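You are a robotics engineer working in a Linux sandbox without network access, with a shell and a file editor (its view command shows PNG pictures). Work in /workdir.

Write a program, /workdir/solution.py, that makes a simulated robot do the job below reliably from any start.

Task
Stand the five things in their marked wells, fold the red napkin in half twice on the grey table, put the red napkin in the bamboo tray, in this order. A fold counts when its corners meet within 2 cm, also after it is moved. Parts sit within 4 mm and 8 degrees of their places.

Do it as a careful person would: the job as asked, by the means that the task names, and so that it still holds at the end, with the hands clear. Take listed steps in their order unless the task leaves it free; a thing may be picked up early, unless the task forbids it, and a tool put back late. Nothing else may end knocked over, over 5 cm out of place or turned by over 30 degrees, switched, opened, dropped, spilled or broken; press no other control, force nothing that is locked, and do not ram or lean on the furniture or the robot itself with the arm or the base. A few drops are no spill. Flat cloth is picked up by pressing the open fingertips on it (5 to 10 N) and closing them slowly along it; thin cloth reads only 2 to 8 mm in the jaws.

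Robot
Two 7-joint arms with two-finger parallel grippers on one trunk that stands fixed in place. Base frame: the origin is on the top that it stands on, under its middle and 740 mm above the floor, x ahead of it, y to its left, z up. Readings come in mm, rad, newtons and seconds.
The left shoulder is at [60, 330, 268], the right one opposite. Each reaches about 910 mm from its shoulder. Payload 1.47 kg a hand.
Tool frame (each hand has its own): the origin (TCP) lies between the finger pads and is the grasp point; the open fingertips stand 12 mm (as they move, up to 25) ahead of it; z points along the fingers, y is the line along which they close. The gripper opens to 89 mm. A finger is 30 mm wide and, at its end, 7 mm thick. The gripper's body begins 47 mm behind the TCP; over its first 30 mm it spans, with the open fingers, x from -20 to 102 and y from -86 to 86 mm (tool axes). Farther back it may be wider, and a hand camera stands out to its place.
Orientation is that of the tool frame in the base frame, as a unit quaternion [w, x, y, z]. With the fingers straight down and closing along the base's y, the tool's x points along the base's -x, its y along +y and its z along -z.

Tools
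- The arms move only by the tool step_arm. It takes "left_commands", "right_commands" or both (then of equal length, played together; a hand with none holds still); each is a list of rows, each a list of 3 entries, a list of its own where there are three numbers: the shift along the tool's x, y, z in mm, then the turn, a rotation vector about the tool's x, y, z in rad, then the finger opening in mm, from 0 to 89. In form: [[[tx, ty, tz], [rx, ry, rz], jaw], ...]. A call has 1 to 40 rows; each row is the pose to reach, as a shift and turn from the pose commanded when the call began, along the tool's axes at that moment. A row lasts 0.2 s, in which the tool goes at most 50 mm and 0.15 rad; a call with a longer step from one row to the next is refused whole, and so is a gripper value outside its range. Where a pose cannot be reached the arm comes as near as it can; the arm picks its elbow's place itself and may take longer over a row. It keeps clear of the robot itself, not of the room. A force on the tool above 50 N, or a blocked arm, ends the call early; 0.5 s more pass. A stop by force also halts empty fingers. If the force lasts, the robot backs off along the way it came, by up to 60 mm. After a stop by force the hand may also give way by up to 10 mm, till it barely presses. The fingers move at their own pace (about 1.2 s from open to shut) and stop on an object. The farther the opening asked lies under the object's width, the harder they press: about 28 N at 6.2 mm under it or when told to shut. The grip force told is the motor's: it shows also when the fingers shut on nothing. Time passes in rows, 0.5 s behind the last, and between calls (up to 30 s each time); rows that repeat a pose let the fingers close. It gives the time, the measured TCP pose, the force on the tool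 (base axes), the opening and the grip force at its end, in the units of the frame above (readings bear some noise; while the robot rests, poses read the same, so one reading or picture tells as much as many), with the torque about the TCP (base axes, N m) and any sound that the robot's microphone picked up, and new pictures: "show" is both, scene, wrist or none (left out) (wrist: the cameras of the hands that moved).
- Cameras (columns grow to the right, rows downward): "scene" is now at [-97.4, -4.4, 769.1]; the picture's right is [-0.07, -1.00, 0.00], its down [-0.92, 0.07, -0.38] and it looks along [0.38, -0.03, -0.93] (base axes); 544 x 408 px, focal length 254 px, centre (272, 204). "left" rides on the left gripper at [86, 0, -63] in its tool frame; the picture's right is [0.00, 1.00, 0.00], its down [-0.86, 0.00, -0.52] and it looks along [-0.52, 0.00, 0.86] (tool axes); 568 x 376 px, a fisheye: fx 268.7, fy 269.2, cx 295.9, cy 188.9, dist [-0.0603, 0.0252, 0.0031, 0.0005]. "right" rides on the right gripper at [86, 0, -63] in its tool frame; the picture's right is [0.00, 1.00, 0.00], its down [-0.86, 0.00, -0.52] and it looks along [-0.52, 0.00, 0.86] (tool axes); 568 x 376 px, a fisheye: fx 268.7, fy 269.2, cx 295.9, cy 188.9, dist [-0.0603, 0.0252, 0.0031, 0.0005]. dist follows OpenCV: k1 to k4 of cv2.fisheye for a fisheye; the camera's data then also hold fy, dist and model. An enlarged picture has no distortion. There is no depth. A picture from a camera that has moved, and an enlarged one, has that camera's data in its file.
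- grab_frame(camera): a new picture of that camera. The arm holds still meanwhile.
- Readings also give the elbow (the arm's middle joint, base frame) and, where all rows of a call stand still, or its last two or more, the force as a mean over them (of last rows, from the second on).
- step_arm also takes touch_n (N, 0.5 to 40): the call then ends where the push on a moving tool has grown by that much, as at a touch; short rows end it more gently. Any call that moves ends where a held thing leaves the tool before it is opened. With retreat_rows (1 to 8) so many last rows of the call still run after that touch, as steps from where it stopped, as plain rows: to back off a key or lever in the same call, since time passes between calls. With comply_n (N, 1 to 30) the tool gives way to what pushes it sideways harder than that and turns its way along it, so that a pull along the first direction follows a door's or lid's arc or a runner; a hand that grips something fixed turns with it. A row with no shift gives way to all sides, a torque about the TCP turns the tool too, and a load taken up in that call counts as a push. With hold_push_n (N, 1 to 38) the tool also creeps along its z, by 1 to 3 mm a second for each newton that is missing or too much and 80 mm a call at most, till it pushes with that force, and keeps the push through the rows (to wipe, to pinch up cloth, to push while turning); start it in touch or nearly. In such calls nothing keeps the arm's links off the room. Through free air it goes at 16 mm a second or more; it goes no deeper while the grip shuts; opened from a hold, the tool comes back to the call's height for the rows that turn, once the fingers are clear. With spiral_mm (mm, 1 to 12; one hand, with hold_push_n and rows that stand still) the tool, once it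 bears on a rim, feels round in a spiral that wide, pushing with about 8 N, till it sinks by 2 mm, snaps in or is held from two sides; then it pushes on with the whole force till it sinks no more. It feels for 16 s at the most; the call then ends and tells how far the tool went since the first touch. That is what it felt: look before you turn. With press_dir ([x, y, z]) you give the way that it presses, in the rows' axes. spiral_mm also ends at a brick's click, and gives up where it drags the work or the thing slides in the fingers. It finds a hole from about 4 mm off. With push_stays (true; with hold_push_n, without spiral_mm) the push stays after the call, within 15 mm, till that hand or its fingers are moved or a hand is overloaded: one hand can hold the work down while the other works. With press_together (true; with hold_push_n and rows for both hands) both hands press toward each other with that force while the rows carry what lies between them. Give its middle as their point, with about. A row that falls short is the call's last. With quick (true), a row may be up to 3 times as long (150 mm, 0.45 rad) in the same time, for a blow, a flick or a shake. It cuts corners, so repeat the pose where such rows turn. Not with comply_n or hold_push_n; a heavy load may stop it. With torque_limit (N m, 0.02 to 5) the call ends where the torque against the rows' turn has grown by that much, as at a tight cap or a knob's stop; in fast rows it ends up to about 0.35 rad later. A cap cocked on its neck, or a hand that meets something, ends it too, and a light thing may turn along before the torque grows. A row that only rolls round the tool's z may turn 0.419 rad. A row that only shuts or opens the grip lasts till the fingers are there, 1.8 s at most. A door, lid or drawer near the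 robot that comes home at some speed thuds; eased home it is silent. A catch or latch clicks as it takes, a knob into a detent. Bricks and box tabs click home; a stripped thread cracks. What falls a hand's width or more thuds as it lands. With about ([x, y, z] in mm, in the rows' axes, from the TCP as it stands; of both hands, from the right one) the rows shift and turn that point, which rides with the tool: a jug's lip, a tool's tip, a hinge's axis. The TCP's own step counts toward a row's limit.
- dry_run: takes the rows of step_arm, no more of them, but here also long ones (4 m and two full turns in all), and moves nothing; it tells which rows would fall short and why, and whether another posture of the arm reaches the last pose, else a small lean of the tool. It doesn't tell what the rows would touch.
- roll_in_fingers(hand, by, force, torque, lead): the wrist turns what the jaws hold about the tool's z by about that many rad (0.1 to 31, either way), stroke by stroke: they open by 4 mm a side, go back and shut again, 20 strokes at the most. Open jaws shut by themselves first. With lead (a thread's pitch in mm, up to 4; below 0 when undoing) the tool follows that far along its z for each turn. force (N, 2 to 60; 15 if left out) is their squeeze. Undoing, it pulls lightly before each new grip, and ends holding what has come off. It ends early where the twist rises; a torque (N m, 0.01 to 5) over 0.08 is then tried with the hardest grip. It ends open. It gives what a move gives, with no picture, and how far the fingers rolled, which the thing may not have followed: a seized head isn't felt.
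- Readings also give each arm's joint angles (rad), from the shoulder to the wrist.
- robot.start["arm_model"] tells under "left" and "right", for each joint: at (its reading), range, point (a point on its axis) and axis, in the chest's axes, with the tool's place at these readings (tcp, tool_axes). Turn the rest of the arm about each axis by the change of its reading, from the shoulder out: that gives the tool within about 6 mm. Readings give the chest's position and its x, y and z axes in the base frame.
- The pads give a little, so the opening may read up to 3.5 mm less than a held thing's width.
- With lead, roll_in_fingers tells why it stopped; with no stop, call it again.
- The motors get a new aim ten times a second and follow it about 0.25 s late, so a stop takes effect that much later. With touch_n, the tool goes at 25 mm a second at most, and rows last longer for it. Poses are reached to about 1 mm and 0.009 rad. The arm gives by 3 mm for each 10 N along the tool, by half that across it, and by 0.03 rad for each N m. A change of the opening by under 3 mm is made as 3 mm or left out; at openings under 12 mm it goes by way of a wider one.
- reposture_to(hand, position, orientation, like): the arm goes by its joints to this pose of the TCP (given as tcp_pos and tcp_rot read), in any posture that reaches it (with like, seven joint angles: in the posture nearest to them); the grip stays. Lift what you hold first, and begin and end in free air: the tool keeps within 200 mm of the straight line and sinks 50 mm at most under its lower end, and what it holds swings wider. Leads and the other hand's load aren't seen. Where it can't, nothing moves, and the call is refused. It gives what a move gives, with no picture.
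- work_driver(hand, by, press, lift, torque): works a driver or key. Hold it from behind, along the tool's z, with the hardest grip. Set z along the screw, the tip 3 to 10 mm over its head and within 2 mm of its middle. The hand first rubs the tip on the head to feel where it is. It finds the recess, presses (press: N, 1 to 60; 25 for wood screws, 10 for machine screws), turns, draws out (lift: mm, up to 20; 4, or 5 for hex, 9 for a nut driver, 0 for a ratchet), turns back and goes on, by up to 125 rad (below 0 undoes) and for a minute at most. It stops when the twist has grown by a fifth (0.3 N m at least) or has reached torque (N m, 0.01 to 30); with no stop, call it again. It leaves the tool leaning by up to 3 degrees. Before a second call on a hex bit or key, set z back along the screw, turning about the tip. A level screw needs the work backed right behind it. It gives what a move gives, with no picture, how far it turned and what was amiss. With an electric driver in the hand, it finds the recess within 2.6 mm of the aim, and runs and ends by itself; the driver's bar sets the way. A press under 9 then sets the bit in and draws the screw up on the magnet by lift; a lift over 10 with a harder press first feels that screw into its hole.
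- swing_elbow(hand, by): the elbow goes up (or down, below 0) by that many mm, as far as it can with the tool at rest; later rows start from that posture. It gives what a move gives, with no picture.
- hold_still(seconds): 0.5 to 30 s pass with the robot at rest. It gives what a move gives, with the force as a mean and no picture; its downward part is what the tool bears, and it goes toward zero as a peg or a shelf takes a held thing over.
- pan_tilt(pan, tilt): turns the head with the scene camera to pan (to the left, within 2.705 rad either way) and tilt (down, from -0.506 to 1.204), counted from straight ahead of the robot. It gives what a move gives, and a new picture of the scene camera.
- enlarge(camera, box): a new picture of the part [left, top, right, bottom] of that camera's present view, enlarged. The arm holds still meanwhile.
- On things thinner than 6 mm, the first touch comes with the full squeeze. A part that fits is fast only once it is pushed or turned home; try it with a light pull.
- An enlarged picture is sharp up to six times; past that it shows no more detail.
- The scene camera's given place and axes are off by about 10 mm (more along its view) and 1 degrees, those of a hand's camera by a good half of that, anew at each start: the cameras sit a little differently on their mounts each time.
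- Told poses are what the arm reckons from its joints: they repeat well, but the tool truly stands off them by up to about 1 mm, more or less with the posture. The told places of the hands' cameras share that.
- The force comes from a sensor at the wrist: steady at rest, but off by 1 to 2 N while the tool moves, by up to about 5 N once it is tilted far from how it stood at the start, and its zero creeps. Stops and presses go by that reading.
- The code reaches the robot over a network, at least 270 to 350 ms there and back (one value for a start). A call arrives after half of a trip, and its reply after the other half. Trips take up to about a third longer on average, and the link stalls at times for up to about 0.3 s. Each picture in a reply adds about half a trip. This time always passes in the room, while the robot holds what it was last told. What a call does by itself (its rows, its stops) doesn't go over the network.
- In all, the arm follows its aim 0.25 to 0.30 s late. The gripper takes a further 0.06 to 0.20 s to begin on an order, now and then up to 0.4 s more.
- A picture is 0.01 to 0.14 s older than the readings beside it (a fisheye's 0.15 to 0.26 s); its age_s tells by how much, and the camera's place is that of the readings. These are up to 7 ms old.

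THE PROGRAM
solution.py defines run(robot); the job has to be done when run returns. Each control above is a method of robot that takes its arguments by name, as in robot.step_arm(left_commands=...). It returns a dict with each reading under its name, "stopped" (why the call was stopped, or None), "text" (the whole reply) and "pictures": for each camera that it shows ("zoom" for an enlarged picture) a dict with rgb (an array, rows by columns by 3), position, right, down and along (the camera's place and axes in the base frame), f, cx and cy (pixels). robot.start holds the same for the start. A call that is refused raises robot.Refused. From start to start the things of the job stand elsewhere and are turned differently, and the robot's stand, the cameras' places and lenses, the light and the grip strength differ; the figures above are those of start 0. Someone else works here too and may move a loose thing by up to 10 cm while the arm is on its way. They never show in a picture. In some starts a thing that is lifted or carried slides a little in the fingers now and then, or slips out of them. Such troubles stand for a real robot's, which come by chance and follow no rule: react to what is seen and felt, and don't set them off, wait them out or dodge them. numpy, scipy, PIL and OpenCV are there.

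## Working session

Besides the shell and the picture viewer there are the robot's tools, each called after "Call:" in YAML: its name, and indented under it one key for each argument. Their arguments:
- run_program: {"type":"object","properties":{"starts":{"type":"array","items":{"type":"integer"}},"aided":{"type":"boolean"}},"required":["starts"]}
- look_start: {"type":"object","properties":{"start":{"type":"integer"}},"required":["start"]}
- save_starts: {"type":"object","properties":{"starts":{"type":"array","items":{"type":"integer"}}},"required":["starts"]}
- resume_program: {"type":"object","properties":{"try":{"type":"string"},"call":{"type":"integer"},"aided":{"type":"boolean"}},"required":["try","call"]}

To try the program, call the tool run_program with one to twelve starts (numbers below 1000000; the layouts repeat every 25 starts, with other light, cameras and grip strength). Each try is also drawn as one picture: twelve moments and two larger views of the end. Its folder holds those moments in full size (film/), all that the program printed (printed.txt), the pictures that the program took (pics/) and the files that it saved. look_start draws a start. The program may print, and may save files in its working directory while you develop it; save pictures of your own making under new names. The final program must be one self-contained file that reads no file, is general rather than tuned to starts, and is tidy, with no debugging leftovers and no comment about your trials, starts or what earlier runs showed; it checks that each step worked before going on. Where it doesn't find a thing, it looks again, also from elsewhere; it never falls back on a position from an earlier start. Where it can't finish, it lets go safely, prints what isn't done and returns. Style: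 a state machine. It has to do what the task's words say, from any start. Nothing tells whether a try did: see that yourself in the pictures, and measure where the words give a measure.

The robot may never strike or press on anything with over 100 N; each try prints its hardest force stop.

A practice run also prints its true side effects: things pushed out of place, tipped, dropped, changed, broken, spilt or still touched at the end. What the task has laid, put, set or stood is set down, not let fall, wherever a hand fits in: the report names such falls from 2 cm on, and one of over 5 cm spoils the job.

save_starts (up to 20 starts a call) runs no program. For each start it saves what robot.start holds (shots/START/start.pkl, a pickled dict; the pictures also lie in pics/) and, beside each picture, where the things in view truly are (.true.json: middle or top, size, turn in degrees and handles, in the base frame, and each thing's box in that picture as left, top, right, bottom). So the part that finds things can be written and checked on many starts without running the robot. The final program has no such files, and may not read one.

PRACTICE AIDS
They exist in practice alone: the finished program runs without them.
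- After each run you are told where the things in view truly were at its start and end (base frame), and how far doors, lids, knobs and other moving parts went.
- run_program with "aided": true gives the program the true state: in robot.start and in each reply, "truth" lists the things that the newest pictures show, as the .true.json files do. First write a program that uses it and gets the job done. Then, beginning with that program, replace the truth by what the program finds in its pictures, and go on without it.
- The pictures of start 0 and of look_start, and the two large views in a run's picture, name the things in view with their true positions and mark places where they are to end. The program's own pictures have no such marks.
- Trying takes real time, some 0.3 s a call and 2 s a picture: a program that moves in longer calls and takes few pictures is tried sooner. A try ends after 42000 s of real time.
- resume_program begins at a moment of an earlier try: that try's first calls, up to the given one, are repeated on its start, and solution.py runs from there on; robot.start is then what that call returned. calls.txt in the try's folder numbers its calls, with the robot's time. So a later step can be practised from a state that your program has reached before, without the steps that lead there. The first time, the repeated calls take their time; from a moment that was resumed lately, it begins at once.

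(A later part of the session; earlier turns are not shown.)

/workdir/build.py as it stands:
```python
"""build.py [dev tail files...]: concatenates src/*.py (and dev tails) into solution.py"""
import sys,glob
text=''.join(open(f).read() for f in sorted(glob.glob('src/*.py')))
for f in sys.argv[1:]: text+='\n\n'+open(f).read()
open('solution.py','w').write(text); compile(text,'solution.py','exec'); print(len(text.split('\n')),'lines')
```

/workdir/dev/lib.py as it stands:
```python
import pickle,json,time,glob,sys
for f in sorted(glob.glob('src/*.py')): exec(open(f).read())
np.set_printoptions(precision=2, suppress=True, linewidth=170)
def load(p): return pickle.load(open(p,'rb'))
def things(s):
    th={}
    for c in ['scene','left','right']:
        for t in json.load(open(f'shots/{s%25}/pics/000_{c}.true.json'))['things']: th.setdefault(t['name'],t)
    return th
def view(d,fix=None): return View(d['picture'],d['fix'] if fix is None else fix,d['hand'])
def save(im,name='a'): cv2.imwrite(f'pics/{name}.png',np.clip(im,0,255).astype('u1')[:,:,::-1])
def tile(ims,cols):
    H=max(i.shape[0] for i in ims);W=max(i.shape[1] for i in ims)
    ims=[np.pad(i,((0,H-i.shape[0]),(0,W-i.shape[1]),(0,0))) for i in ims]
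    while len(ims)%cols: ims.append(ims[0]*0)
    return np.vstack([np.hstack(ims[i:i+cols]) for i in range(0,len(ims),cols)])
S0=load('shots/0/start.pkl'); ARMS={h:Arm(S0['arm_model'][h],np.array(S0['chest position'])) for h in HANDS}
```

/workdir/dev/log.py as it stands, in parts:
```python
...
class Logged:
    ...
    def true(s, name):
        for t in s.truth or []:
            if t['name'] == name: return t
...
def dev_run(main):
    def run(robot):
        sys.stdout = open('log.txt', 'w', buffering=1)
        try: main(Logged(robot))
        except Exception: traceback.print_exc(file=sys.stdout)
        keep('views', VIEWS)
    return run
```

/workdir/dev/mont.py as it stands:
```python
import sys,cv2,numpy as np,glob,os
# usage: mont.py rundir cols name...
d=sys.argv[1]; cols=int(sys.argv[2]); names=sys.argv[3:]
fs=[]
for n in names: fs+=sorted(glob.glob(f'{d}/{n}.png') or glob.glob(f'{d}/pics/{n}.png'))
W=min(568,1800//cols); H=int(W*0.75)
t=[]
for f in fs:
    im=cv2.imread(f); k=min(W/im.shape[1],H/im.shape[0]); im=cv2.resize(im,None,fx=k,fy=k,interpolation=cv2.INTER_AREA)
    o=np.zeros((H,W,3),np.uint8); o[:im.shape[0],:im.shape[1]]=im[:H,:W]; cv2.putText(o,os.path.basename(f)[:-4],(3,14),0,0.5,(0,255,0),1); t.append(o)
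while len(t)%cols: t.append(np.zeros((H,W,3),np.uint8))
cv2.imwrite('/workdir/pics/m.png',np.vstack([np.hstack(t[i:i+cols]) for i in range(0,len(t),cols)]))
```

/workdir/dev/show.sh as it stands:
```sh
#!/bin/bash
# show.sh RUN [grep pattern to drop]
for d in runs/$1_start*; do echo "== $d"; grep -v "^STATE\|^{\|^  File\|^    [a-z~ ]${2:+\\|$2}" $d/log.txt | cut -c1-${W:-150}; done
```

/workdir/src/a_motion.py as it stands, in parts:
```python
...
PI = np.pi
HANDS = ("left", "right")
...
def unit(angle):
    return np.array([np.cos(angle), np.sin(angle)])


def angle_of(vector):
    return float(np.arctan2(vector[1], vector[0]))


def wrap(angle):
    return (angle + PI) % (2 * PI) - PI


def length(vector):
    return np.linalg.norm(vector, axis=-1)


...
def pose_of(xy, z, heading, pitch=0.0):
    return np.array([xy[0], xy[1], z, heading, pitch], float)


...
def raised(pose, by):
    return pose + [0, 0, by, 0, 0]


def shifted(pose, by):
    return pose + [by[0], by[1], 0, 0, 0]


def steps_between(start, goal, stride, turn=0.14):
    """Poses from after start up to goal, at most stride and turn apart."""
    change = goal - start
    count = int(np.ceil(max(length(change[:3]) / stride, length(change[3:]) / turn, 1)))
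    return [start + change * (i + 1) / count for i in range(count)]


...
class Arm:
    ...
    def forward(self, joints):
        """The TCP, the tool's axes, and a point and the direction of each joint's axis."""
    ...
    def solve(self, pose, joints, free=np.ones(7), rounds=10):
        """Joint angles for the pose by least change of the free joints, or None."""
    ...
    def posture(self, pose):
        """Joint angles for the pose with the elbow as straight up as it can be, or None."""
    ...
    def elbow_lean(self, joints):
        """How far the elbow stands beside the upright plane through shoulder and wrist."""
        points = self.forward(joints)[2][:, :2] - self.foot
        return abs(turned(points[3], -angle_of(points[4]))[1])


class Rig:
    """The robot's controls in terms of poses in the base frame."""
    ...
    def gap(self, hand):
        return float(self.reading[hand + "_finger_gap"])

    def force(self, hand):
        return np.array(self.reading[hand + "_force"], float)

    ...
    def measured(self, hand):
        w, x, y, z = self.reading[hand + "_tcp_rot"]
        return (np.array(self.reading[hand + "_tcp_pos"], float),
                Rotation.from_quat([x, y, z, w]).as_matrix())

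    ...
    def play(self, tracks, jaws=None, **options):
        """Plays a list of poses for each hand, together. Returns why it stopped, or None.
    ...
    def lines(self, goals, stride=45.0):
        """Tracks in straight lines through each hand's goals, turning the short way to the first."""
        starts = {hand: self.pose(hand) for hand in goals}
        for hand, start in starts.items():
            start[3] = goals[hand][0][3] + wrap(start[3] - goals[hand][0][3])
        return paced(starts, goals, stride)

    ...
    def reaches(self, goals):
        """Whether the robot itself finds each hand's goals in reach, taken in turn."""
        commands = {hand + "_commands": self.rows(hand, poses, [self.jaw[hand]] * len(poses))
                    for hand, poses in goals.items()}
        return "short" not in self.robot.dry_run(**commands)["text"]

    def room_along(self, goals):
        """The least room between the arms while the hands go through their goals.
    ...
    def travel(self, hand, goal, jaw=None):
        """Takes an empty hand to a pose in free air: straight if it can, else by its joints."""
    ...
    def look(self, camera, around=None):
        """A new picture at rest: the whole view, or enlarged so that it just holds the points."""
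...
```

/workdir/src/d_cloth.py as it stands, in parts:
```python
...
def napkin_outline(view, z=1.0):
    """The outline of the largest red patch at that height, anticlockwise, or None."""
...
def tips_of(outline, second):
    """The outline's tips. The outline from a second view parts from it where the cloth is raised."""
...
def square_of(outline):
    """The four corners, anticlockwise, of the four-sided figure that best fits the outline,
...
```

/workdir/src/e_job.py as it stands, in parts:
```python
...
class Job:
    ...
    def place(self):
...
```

```bash
cd /workdir && cat > src/e_hands.py <<'E'


# ---------------------------------------------------------------- handling cloth

ON_TABLE = 25.5         # the TCP's height when shut fingertips rest on the table
HOVER = 165.0
PINCH_OPENING = 40.0
PINCH_FORCE = 7.0
INSET = 27.0            # from a tip to the middle of its pinch
LAY_X = 322.0           # the middle of the strip on which the napkin is spread
HANG = 365.0
LEFT_WAIT = pose_of((400, 350), 200, 0.0)
NAPKIN_VIEWS = np.array([[450, -80, 320, PI, 0.54], [360, -330, 300, PI / 2, 0.8],
                         [400, 120, 300, -1.8, 0.7]])


def pair_at(middle, bearing, apart, z, headings):
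    """Poses of both hands; bearing is the way from the right one to the left one."""
    return {hand: pose_of(middle + side * apart / 2 * unit(bearing), z, headings[hand])
            for hand, side in zip(HANDS, (1, -1))}


def goals_of(stages):
    """Each hand's list of goals, from a list of poses by hand."""
    return {hand: [stage[hand] for stage in stages] for hand in stages[0]}


def lifting_stages(pinches, edge):
    """From two pinches up, and round till the cloth hangs across the start of its strip."""
    span = pinches["left"][:2] - pinches["right"][:2]
    middle = pinches["right"][:2] + span / 2
    first = {hand: pose[3] for hand, pose in pinches.items()}
    bearing = PI / 2 + wrap(angle_of(span) - PI / 2)
    last = {hand: first[hand] + wrap(2 * (heading - first[hand] - PI + bearing)) / 2 + PI - bearing
            for hand, heading in zip(HANDS, (PI / 4, -PI / 4))}
    apart = min(length(span) - 20, 215)
    return [pair_at(middle + share * ((LAY_X, edge - 40) - middle), bearing + share * (PI - bearing),
                    apart, z, {hand: first[hand] + share * (last[hand] - first[hand]) for hand in HANDS})
            for share, z in ((0, 80), (0.2, 170), (0.5, 240), (0.8, 310), (1, HANG))]


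def laying_stages(hanging, edge):
    """From hanging, down and along the strip, so that the cloth trails behind the hands."""
    return [{hand: pose_of((pose[0], edge - run), z, pose[3]) for hand, pose in hanging.items()}
            for run, z in ((0, HANG - 10), (15, 315), (60, 250), (285, 65), (325, ON_TABLE + 8))]


def pinch_at(tip, turn):
    return pose_of(tip.place - INSET * unit(tip.outward), ON_TABLE + 8, tip.outward + turn)


def rated_pairs(tips):
    """Pairs of tips, those first that are likeliest to be two corners of one edge."""
    rated = []
    for one, other in combinations(tips, 2):
        apart = length(pinch_at(one, 0)[:2] - pinch_at(other, 0)[:2])
        spread = abs(wrap(one.outward - other.outward))
        if apart > 130:
            across = length(one.place - other.place) > 335
            worth = (one.trust + 0.1) * (other.trust + 0.1) / (1 + (spread - PI / 2) ** 2) / (1 + 9 * across)
            rated.append((worth, one, other))
    return [pair for _, *pair in sorted(rated, key=lambda entry: -entry[0])]


def ways_to_spread(rig, tips, edge):
    """Each hand's goals for pinching two tips and hanging the cloth from them, the best first."""
    for pair in rated_pairs(tips):
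        ways = []
        for order, turns in product((pair, pair[::-1]), product((0, PI), repeat=2)):
            pinches = {hand: pinch_at(tip, turn) for hand, tip, turn in zip(HANDS, order, turns)}
            hover = {hand: pose_of(pose, HOVER, pose[3]) for hand, pose in pinches.items()}
            stages = [hover, pinches, *lifting_stages(pinches, edge)]
            room = rig.room_along(goals_of(stages + laying_stages(stages[-1], edge)))
            if room > 5:
                ways.append((room, stages))
        yield from (stages for _, stages in sorted(ways, key=lambda way: -way[0]))


def pinch_cloth(rig, pinches, opening=PINCH_OPENING):
    """Presses the open fingertips on the cloth and shuts them. Returns whether all hold some."""
    if rig.play(rig.lines(goals_of([{hand: raised(pose, 25) for hand, pose in pinches.items()}, pinches]), 25),
                {hand: opening for hand in pinches}):
        return False
    openings = [opening] * 7 + list(np.linspace(opening, 0, 12)) + [0] * 2
    rig.play({hand: [rig.pose(hand)] * len(openings) for hand in pinches},
             {hand: openings for hand in pinches}, hold_push_n=PINCH_FORCE)
    return holds_cloth(rig, pinches)


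def holds_cloth(rig, hands):
    return all(0.8 < rig.gap(hand) < 16 for hand in hands)


def release_cloth(rig, hands, opening=30.0):
    """Opens the fingers and lifts them off."""
    rig.play({hand: [rig.pose(hand)] for hand in hands}, {hand: opening for hand in hands})
    rig.play(rig.lines({hand: [raised(rig.pose(hand), 30), pose_of(rig.pose(hand), HOVER, rig.pose(hand)[3])]
                        for hand in hands}, 20))
E
git -C /workdir status >/dev/null 2>&1; mv src/e_job.py src/f_job.py
cat > dev/k2.py <<'E'
def nap(robot, what=''):
    robot.grab_frame(camera='scene'); t = robot.true('red napkin')
    print('   NAP', what, np.array(t['own_corners']).astype(int).tolist(), 'open', t['lies_open'], 'top', t['top_z'])
    return np.array(t['own_corners'])
def state(rig, what): print('  ', what, [(rig.measured(h)[0].round(), rig.force(h), rig.gap(h)) for h in HANDS])
def see(rig, n=2):
    rig.travel('left', LEFT_WAIT)
    outs = []
    for pose in NAPKIN_VIEWS[:n]:
        rig.travel('right', pose, 89); outs.append(napkin_outline(rig.look('right')))
    c = np.array(rig.robot.true('red napkin')['own_corners'])
    print('   TRUE', c.astype(int).tolist(), rig.robot.true('red napkin')['lies_open'], 'top', rig.robot.true('red napkin')['top_z'])
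    sq, stray = square_of(outs[0]); print('   square', sq.round().tolist(), 'sides', length(sq - np.roll(sq, 1, 0)), 'stray', round(stray, 1))
    return outs, c, sq, stray
def spread(rig, edge):
    for it in range(5):
        outs, c, sq, stray = see(rig)
        if stray < 10 and length(sq - np.roll(sq, 1, 0)).min() > 285: return
        tips = tips_of(*outs)
        for t in tips:
            d = length(c[:, :2] - t.place); print('    tip', t.place.round(), round(t.trust, 2), t.doubts.round(1), 'true', d.argmin(), d.min().round())
        for stages in islice(ways_to_spread(rig, tips, edge), 6):
            print('   way', stages[1])
            for h in ('right', 'left'): rig.travel(h, stages[0][h], PINCH_OPENING)
            if rig.reaches(goals_of(stages + laying_stages(stages[-1], edge))): break
        ok = pinch_cloth(rig, stages[1]); state(rig, 'pinched')
        rig.play(rig.lines(goals_of(stages[2:]), 30)); state(rig, 'hung')
        wide = {h: pose_of((LAY_X + s * 150, rig.pose(h)[1]), HANG, rig.pose(h)[3]) for h, s in zip(HANDS, (-1, 1))}
        st = rig.play(rig.lines(goals_of([wide]), 2.5), touch_n=3.5); state(rig, st)
        slack = {h: shifted(rig.pose(h), (s * 4, 0)) for h, s in zip(HANDS, (1, -1))}
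        rig.play(rig.lines(goals_of([slack] + laying_stages(slack, edge)), 25)); state(rig, 'laid')
        release_cloth(rig, HANDS)
def main(robot):
    rig = Rig(robot); rig.fix['right'] = FIX; rig.tag = 'nap'
    spread(rig, TRAY_Y - 129 - 25)
run = dev_run(main)
E
cat > dev/fix.py <<'E'
import sys,pickle,numpy as np
exec(open('dev/lib.py').read())
run=sys.argv[1]; V=load(f'runs/{run}/views.pkl'); s=int(run.split('start')[1])
ty=320 if s%25 in (3,5,23) else 220 if s%25 in (11,14,15) else 270
open('dev/fixed.py','w').write(f"FIX = np.array({V[-1]['fix'].tolist()}); TRAY_Y = {ty}\n")
E
python3 dev/fix.py 014_start5 && cat dev/fixed.py && python3 build.py dev/log.py dev/fixed.py dev/k2.py
```

```text
FIX = np.array([-1.4303466830156144, -1.9014633868408704, 1.9621361412972314, -0.005275683811554534, -0.007687391113935918, 0.00875769243047978]); TRAY_Y = 320
1168 lines
```

Call:
resume_program:
  try: "014_start5"
  call: 106
  aided: true

```text
start 5: the program ran to its end; ended at 418 s after 77 calls; force stops 0; side effects: pressed on wall near with the arm or base; picture: runs/018_start5/film.png
truly, at the start (base frame, mm): salt shaker middle [387.0, -272.0, 32.0], turned 15.0 degrees; pepper shaker middle [179.0, -304.0, 32.0], turned 64.0 degrees; oil cruet middle [314.0, -231.0, 38.0], turned -174.0 degrees; toothpick case middle [444.0, -383.0, 36.0], turned 26.0 degrees; water cup middle [285.0, -350.0, 36.0], turned -155.0 degrees; red napkin middle [240.0, -18.0, 18.0], its own corners [[216.0, -39.0, 1.0], [161.0, 62.0, 30.0], [245.0, 92.0, 1.0], [302.0, -74.0, 1.0]], 28% lying open; grey table top [154.0, 35.0, 0.0], turned -90.0 degrees; taste tray top [340.0, 320.0, 5.0], turned 90.0 degrees; hand grip middle [286.0, -510.0,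 6.0], turned 90.0 degrees; cap nut middle [196.0, -505.0, 9.0], turned -90.0 degrees; bamboo tray middle [300.0, 320.0, 10.0], turned 90.0 degrees; seed catcher middle [285.0, -605.0, 10.0], turned 90.0 degrees; washer middle [86.0, -501.0, 17.0], turned 90.0 degrees; crossbar middle [206.0, -635.0, 9.0], turned 90.0 degrees
truly, at the end (base frame, mm): salt shaker middle [188.0, 220.0, 37.0], turned 35.0 degrees; pepper shaker middle [187.0, 266.0, 37.0], turned 65.0 degrees; oil cruet middle [187.0, 314.0, 43.0], turned -134.0 degrees; toothpick case middle [187.0, 359.0, 41.0], turned 63.0 degrees; water cup middle [187.0, 410.0, 41.0], turned -121.0 degrees; red napkin middle [141.0, 157.0, 21.0], its own corners [[86.0, 250.0, 1.0], [190.0, 116.0, 46.0], [141.0, 235.0, 14.0], [156.0, 173.0, 1.0]], 20% lying open; grey table top [154.0, 35.0, 0.0], turned -90.0 degrees; taste tray top [340.0, 320.0, 5.0], turned 90.0 degrees; bamboo tray middle [300.0, 320.0, 10.0], turned 90.0 degrees
truly, parts that move: red mailer left inner wall turns from 90 (shut) to 0 (open) degrees: 0 at the start, 0 to 0 on the way, 0 at the end; red mailer left wall top turns from 90 (shut) to 0 (open) degrees: 0 at the start, 0 to 0 on the way, 0 at the end; red mailer left outer wall turns from 90 (shut) to 0 (open) degrees: -0 at the start, -0 to -0 on the way, -0 at the end; red mailer left front ear turns from 90 (shut) to 0 (open) degrees: -0 at the start, -0 to -0 on the way, -0 at the end; red mailer left back ear turns from 90 (shut) to 0 (open) degrees: 0 at the start, 0 to 0 on the way, 0 at the end
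solution.py:160: RuntimeWarning: divide by zero encountered in scalar divide
  wanted = joints + change * min(1.0, 0.5 / np.abs(change).max())
```

```bash
cd /workdir && W=200 dev/show.sh 018 | head -90; grep -n "reposture\|short\|blocked\|force" runs/018_start5/calls.log | cut -c1-260 | head -20; python3 dev/mont.py runs/018_start5 4 '*right*'
```

```text
== runs/018_start5
   TRUE [[216, -39, 1], [161, 62, 30], [245, 92, 1], [302, -74, 1]] 0.28 top 53.0
   square [[142.0, -67.0], [336.0, -121.0], [347.0, 72.0], [150.0, 73.0]] sides [139.5  201.12 192.96 196.44] stray 30.1
   way {'left': array([166.3 ,  54.53,  33.5 ,   2.28,   0.  ]), 'right': array([290.63, -86.01,  33.5 ,   1.6 ,   0.  ])}
   pinched [(array([167.,  54.,  27.]), array([1.2, 0.2, 5.7]), 2.4), (array([292., -84.,  25.]), array([-0.1,  0.1,  6.4]), 2.0)]
   hung [(array([239., 125., 363.]), array([ 0.3, -0.2, -0.3]), 2.4), (array([406., 124., 361.]), array([-0.4, -0.1, -0.2]), 2.0)]
   None [(array([172., 125., 363.]), array([ 0.6, -0.1, -0.3]), 2.4), (array([473., 124., 360.]), array([-0.5,  0.2,  0.2]), 2.0)]
   laid [(array([176., 165., 353.]), array([ 0.6, -0.2, -0.4]), 2.4), (array([468., 154., 352.]), array([-0.1, -0.1, -0.6]), 2.0)]
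   TRUE [[86, 250, 1], [190, 116, 46], [141, 235, 14], [156, 173, 1]] 0.2 top 68.0
   square [[3.0, 199.0], [100.0, 91.0], [251.0, 133.0], [133.0, 261.0]] sides [143.66 145.34 156.53 174.1 ] stray 19.7
   pinched [(array([166.,  55.,  24.]), array([-1.3,  2.5,  9.1]), 0.0), (array([291., -86.,  24.]), array([-3.4, -3.3, 10.5]), 0.0)]
   hung [(array([175.,  48.,  87.]), array([ 0.3, -0.1, -0.4]), 0.0), (array([286., -75.,  87.]), array([-0.3, -0.1,  0.5]), 0.0)]
   stopped in row 15 (left hand): the arm was blocked (upper arm on something outside); the commanded pose is now the measured one [(array([174.,  49., 115.]), array([ 0.3,  0.1, -0.6]), 0.0), (array(
   laid [(array([178.,  57., 128.]), array([ 0.3, -0.2, -0.3]), 0.0), (array([301., -60., 131.]), array([-0.7, -0.3,  0.6]), 0.0)]
   TRUE [[86, 250, 1], [190, 116, 46], [141, 235, 14], [156, 173, 1]] 0.2 top 68.0
   square [[10.0, 189.0], [102.0, 92.0], [265.0, 138.0], [101.0, 266.0]] sides [119.25 134.19 168.76 207.7 ] stray 33.7
   pinched [(array([166.,  54.,  25.]), array([0.4, 0. , 0. ]), 21.6), (array([291., -86.,  25.]), array([-0.8, -0.5,  1.1]), 21.1)]
   hung [(array([173.,  48.,  86.]), array([ 0.4,  0. , -0.2]), 0.0), (array([288., -75.,  86.]), array([-0.3, -0.2,  0.6]), 0.0)]
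   stopped in row 15 (left hand): the arm was blocked (upper arm on something outside); the commanded pose is now the measured one [(array([172.,  49., 112.]), array([ 0.2,  0. , -0.1]), 0.0), (array(
   laid [(array([176.,  57., 129.]), array([ 0.2,  0. , -0.2]), 0.0), (array([302., -58., 131.]), array([-0.4, -0.3,  0.9]), 0.0)]
   TRUE [[86, 250, 1], [190, 116, 46], [141, 235, 14], [156, 173, 1]] 0.2 top 68.0
   square [[9.0, 189.0], [102.0, 93.0], [266.0, 137.0], [101.0, 265.0]] sides [119.42 133.17 169.67 208.24] stray 34.0
   pinched [(array([166.,  54.,  25.]), array([0.9, 0.2, 0.2]), 22.8), (array([292., -85.,  24.]), array([-0.4, -0.6,  1.9]), 33.6)]
   hung [(array([174.,  49.,  86.]), array([ 0.3,  0. , -0.2]), 0.0), (array([286., -75.,  87.]), array([-0.2, -0.5,  0.7]), 0.0)]
   stopped in row 14 (left hand): the arm was blocked (upper arm on something outside); the commanded pose is now the measured one [(array([173.,  50., 109.]), array([ 0.5,  0. , -0.2]), 0.0), (array(
   laid [(array([176.,  57., 126.]), array([ 0.5,  0.1, -0.5]), 0.0), (array([298., -58., 128.]), array([-0.5, -0.1,  1.1]), 0.0)]
   TRUE [[86, 250, 1], [190, 116, 46], [141, 235, 14], [156, 173, 1]] 0.2 top 68.0
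   square [[9.0, 190.0], [102.0, 93.0], [266.0, 139.0], [100.0, 265.0]] sides [118.48 134.72 170.1  208.07] stray 34.9
   pinched [(array([166.,  54.,  25.]), array([ 0.5, -0.1, -0.2]), 32.8), (array([292., -86.,  24.]), array([-0.7, -0.8,  2.6]), 36.8)]
   hung [(array([174.,  49.,  87.]), array([ 0.7,  0. , -0.4]), 0.0), (array([286., -76.,  86.]), array([-0.3, -0.1,  0.8]), 0.0)]
   stopped in row 14 (left hand): the arm was blocked (upper arm on something outside); the commanded pose is now the measured one [(array([173.,  50., 110.]), array([ 0.5,  0. , -0.4]), 0.0), (array(
   laid [(array([177.,  58., 127.]), array([ 0.7,  0.1, -0.4]), 0.0), (array([300., -58., 131.]), array([-0.5, -0.9,  0.4]), 0.0)]
8:8 reposture_to {'hand': 'right', 'position': [290.63206932307156, -86.01434176474459, 165.0001376806544]} real 63 t=215.1 |r [290.5, -85.5, 165.2] F[-0.4, -0.3, 0.0] gap 88.8 gf 0.1 None
10:10 reposture_to {'hand': 'left', 'position': [166.2759199523581, 54.59875828311152, 165.0013901752151]} real 79 t=221.1 |l [166.3, 55.4, 165.6] F[0.4, 0.0, -0.1] gap 88.8 gf 0.1 None
18:      > right hand out of reach, approached as far as the arm can: row 3 (row 3: the arm is stretched; short by 11.0 mm and 0.0 rad)
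21:      > right hand out of reach, approached as far as the arm can: row 1 (row 1: the arm is stretched; short by 11.0 mm and 0.0 rad)
22:20 reposture_to {'hand': 'left', 'position': [399.85659236525953, 349.9929950354109, 199.469619938176]} real 528 t=256.2 |l [400.3, 350.1, 199.4] F[0.6, -0.2, -0.2] gap 29.5 gf 0.2 None
23:21 reposture_to {'hand': 'right', 'position': [449.99315447586395, -80.0274926792755, 319.98260890773685]} real 535 t=258.6 |r [449.9, -80.3, 320.6] F[-0.2, 0.2, 0.0] gap 30.0 gf 0.1 None
32:30 step_arm {'left_commands': 17, 'right_commands': 17} real 672 t=292.9 |l [174.6, 48.3, 87.0] F[0.3, -0.1, -0.4] gap 0.0 gf 22.3 |r [286.0, -75.4, 87.4] F[-0.3, -0.1, 0.5] gap 0.0 gf 1.8 stopped in row 4 (left hand): the arm was blocked (upper arm on some
36:      > stopped in row 4 (left hand): the arm was blocked (upper arm on something outside); the commanded pose is now the measured one
37:31 step_arm {'left_commands': 40, 'right_commands': 40, 'touch_n': 3.5} real 686 t=297.6 |l [173.6, 49.3, 114.7] F[0.3, 0.1, -0.6] gap 0.0 gf 22.7 |r [305.5, -75.4, 115.6] F[-0.8, -0.2, 0.4] gap 0.0 gf 2.0 stopped in row 15 (left hand): the arm was blocked 
41:      > stopped in row 15 (left hand): the arm was blocked (upper arm on something outside); the commanded pose is now the measured one
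42:32 step_arm {'left_commands': 36, 'right_commands': 36} real 693 t=300.0 |l [177.9, 56.9, 128.4] F[0.3, -0.2, -0.3] gap 0.0 gf 22.3 |r [301.3, -60.5, 130.7] F[-0.7, -0.3, 0.6] gap 0.0 gf 1.8 stopped in row 4 (left hand): the arm was blocked (upper arm on so
46:      > stopped in row 4 (left hand): the arm was blocked (upper arm on something outside); the commanded pose is now the measured one
50:34 step_arm {'left_commands': 3, 'right_commands': 3} real 705 t=303.8 |l [176.2, 57.8, 148.8] F[0.1, 0.2, -0.3] gap 30.0 gf 0.1 |r [301.8, -60.7, 154.3] F[-0.6, -0.1, 0.5] gap 30.0 gf 0.1 stopped in row 3 (left hand): the arm was blocked (upper arm on some
54:      > stopped in row 3 (left hand): the arm was blocked (upper arm on something outside); the commanded pose is now the measured one
55:35 reposture_to {'hand': 'left', 'position': [399.85659236525953, 349.9929950354109, 199.469619938176]} real 721 t=308.2 |l [400.1, 350.1, 199.3] F[0.3, 0.0, -0.2] gap 30.0 gf 0.1 None
79:44 step_arm {'left_commands': 17, 'right_commands': 17} real 793 t=330.6 |l [173.1, 48.5, 86.3] F[0.4, 0.0, -0.2] gap 0.0 gf 23.5 |r [287.5, -74.9, 86.5] F[-0.3, -0.2, 0.6] gap 0.0 gf 23.2 stopped in row 4 (left hand): the arm was blocked (upper arm on some
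83:      > stopped in row 4 (left hand): the arm was blocked (upper arm on something outside); the commanded pose is now the measured one
84:45 step_arm {'left_commands': 40, 'right_commands': 40, 'touch_n': 3.5} real 805 t=335.2 |l [172.1, 49.2, 112.4] F[0.2, 0.0, -0.1] gap 0.0 gf 22.9 |r [305.5, -75.8, 114.1] F[-0.4, -0.2, 0.6] gap 0.0 gf 22.4 stopped in row 15 (left hand): the arm was blocked
88:      > stopped in row 15 (left hand): the arm was blocked (upper arm on something outside); the commanded pose is now the measured one
89:46 step_arm {'left_commands': 36, 'right_commands': 36} real 817 t=339.2 |l [176.0, 57.4, 128.9] F[0.2, 0.0, -0.2] gap 0.0 gf 22.4 |r [301.5, -58.3, 130.7] F[-0.4, -0.3, 0.9] gap 0.0 gf 22.6 stopped in row 4 (left hand): the arm was blocked (upper arm on so
```

View /workdir/pics/m.png

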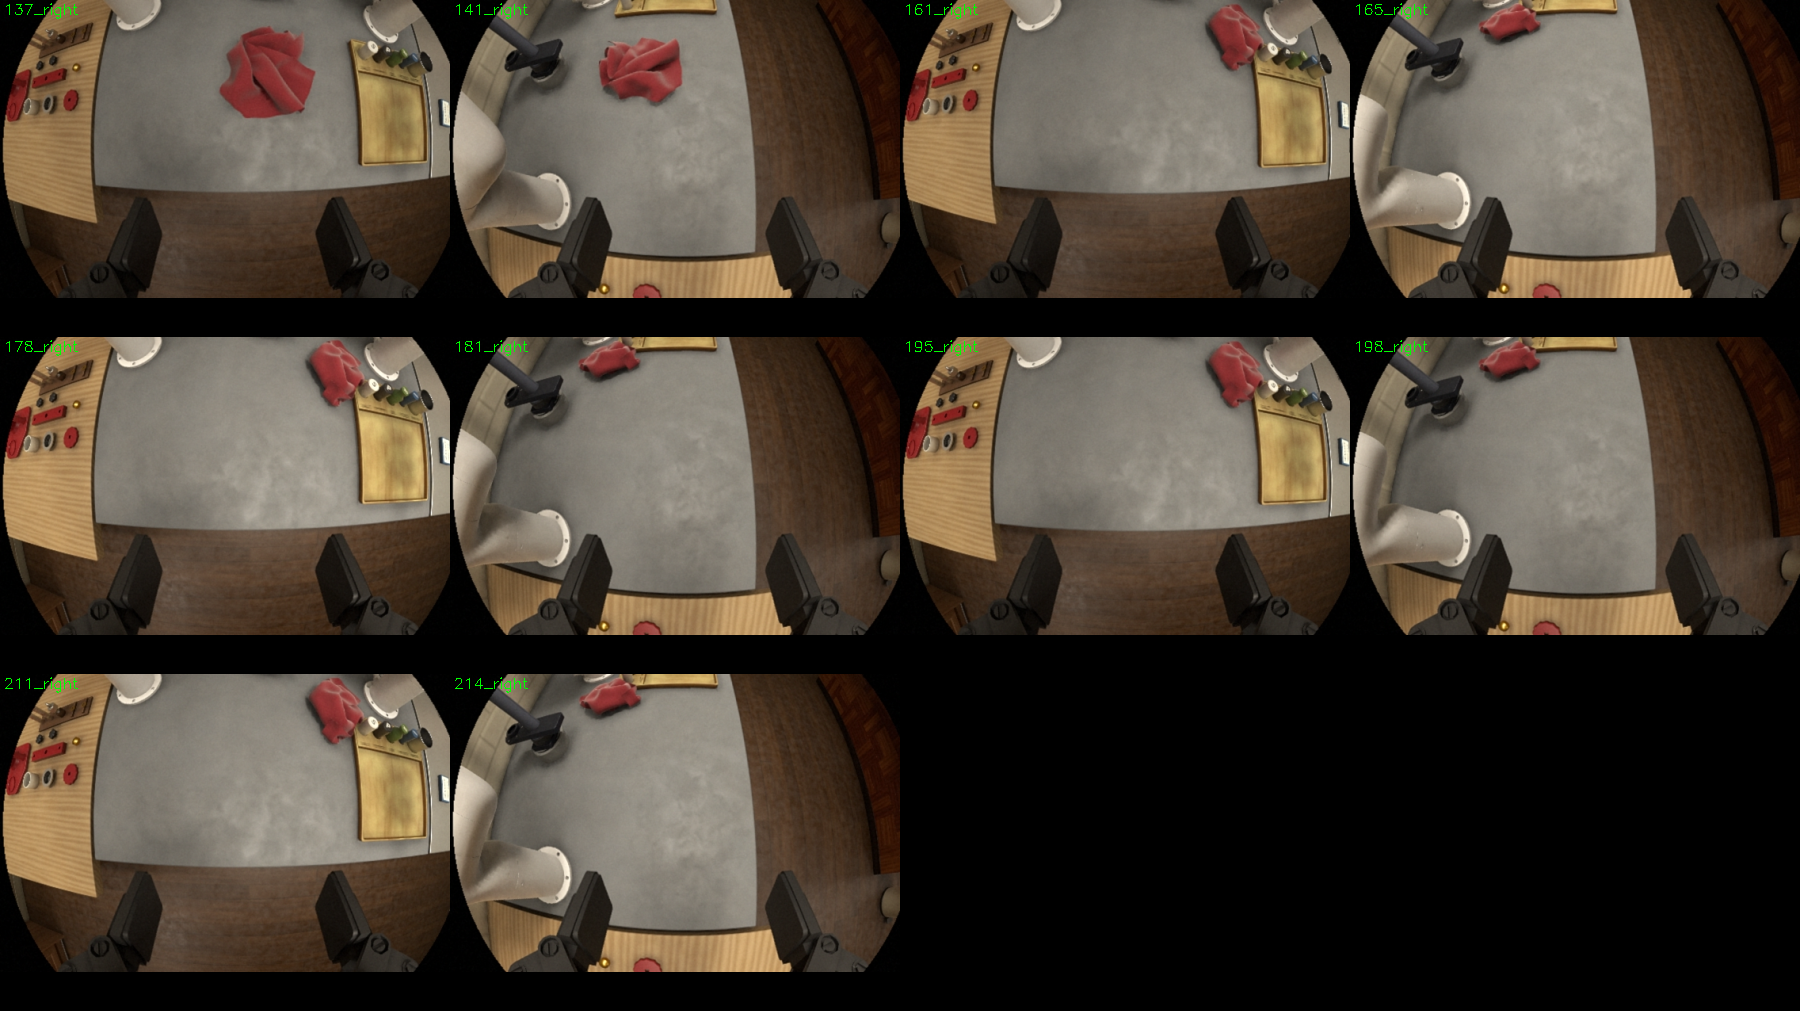

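```bash
cd /workdir && grep " tip" runs/018_start5/log.txt | head -9; sed -n 23,31p runs/018_start5/calls.log | cut -c1-330; tail -3 runs/018_start5/calls.txt | cut -c1-300; python3 - <<'E'
exec(open('dev/lib.py').read())
A=ARMS['left']
q=A.posture(LEFT_WAIT)
for goal in (pose_of((166,55),165,2.28),pose_of((166,55),33,2.28),pose_of((175,48),90,2.28)):
    start=LEFT_WAIT if goal[2]==165 else prev
    for p in steps_between(start,goal,45): q=A.solve(p,q)
    prev=goal; print(q,A.forward(q)[2][2:5].round().tolist(),A.elbow_lean(q), A.posture(goal))
print(A.low,A.high)
E
```

```text
    tip [149.  75.] 0.21 [0.3 0.2 1.8 2.1] true 1 18.0
    tip [245.  92.] 0.16 [-0.7  0.2  0.6  3.1] true 2 0.0
    tip [334.  55.] 0.09 [-2.4  0.3  0.6  3.9] true 2 96.0
    tip [135.  -3.] 0.07 [-2.9  0.2  1.6  3.9] true 1 70.0
    tip [ 291. -113.] 0.13 [-0.4  0.9  0.4  3.5] true 3 40.0
    tip [144.  37.] 0.01 [-5.2 18.3  1.8  2.6] true 1 30.0
    tip [212. -98.] 0.07 [-1.9  0.3  0.5  4.6] true 0 59.0
    tip [349. -61.] 0.18 [-2.9  0.   0.3  1. ] true 3 49.0
    tip [ 85. 253.] 0.02 [-1.2  0.2  2.   8.9] true 0 3.0
21 reposture_to {'hand': 'right', 'position': [449.99315447586395, -80.0274926792755, 319.98260890773685]} real 535 t=258.6 |r [449.9, -80.3, 320.6] F[-0.2, 0.2, 0.0] gap 30.0 gf 0.1 None
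22 step_arm {'right_commands': 1} real 541 t=260.6 |r [450.1, -80.0, 320.4] F[-0.1, 0.2, 0.0] gap 88.8 gf 0.0 None
23 hold_still {'seconds': 0.5} real 545 t=261.9  None
24 grab_frame {'camera': 'right'} real 547
25 step_arm {'right_commands': 12} real 558 t=265.9 |r [359.9, -330.3, 299.7] F[-0.4, -0.1, 0.2] gap 88.8 gf 0.0 None
26 hold_still {'seconds': 0.5} real 562 t=267.2  None
27 grab_frame {'camera': 'right'} real 564
28 step_arm {'left_commands': 18, 'right_commands': 18} real 584 t=273.0 |l [165.9, 53.6, 33.1] F[0.4, 0.0, 0.1] gap 39.6 gf 0.1 |r [291.2, -85.9, 33.5] F[-0.5, -0.3, 0.5] gap 40.5 gf 0.1 None
29 step_arm {'left_commands': 21, 'right_commands': 21, 'hold_push_n': 7.0} real 664 t=290.5 |l [166.4, 54.7, 24.3] F[-1.3, 2.5, 9.1] gap 0.0 gf 23.3 |r [290.7, -85.6, 23.8] F[-3.4, -3.3, 10.5] gap 0.0 gf 2.5 None
181 414.2 s step_arm
182 415.7 s step_arm
183 417.7 s step_arm
[ 0.02 -1.09  1.02  2.65  0.88  1.38  2.73] [[-200.0, 336.0, 403.0], [-189.0, 291.0, 428.0], [97.0, 88.0, 412.0]] 251.5039596957087 [ 1.2  -0.54  0.    2.73  0.    0.95 -2.8 ]
[-0.13 -0.95  1.53  2.76  1.27  1.02  2.61] [[-176.0, 300.0, 439.0], [-168.0, 248.0, 441.0], [94.0, 80.0, 280.0]] 237.31967959406978 [ 1.2  -0.13  0.    2.87  0.    0.4  -2.8 ]
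[-0.06 -0.98  1.29  2.71  1.07  1.15  2.67] [[-183.0, 315.0, 431.0], [-172.0, 265.0, 443.0], [105.0, 77.0, 337.0]] 240.0176707139858 [ 1.18 -0.31  0.    2.81  0.    0.65 -2.82]
[-3.05 -2.02 -3.05 -0.05 -3.05 -1.66 -3.05] [3.05 2.06 3.05 3.16 3.05 3.11 3.05]
```

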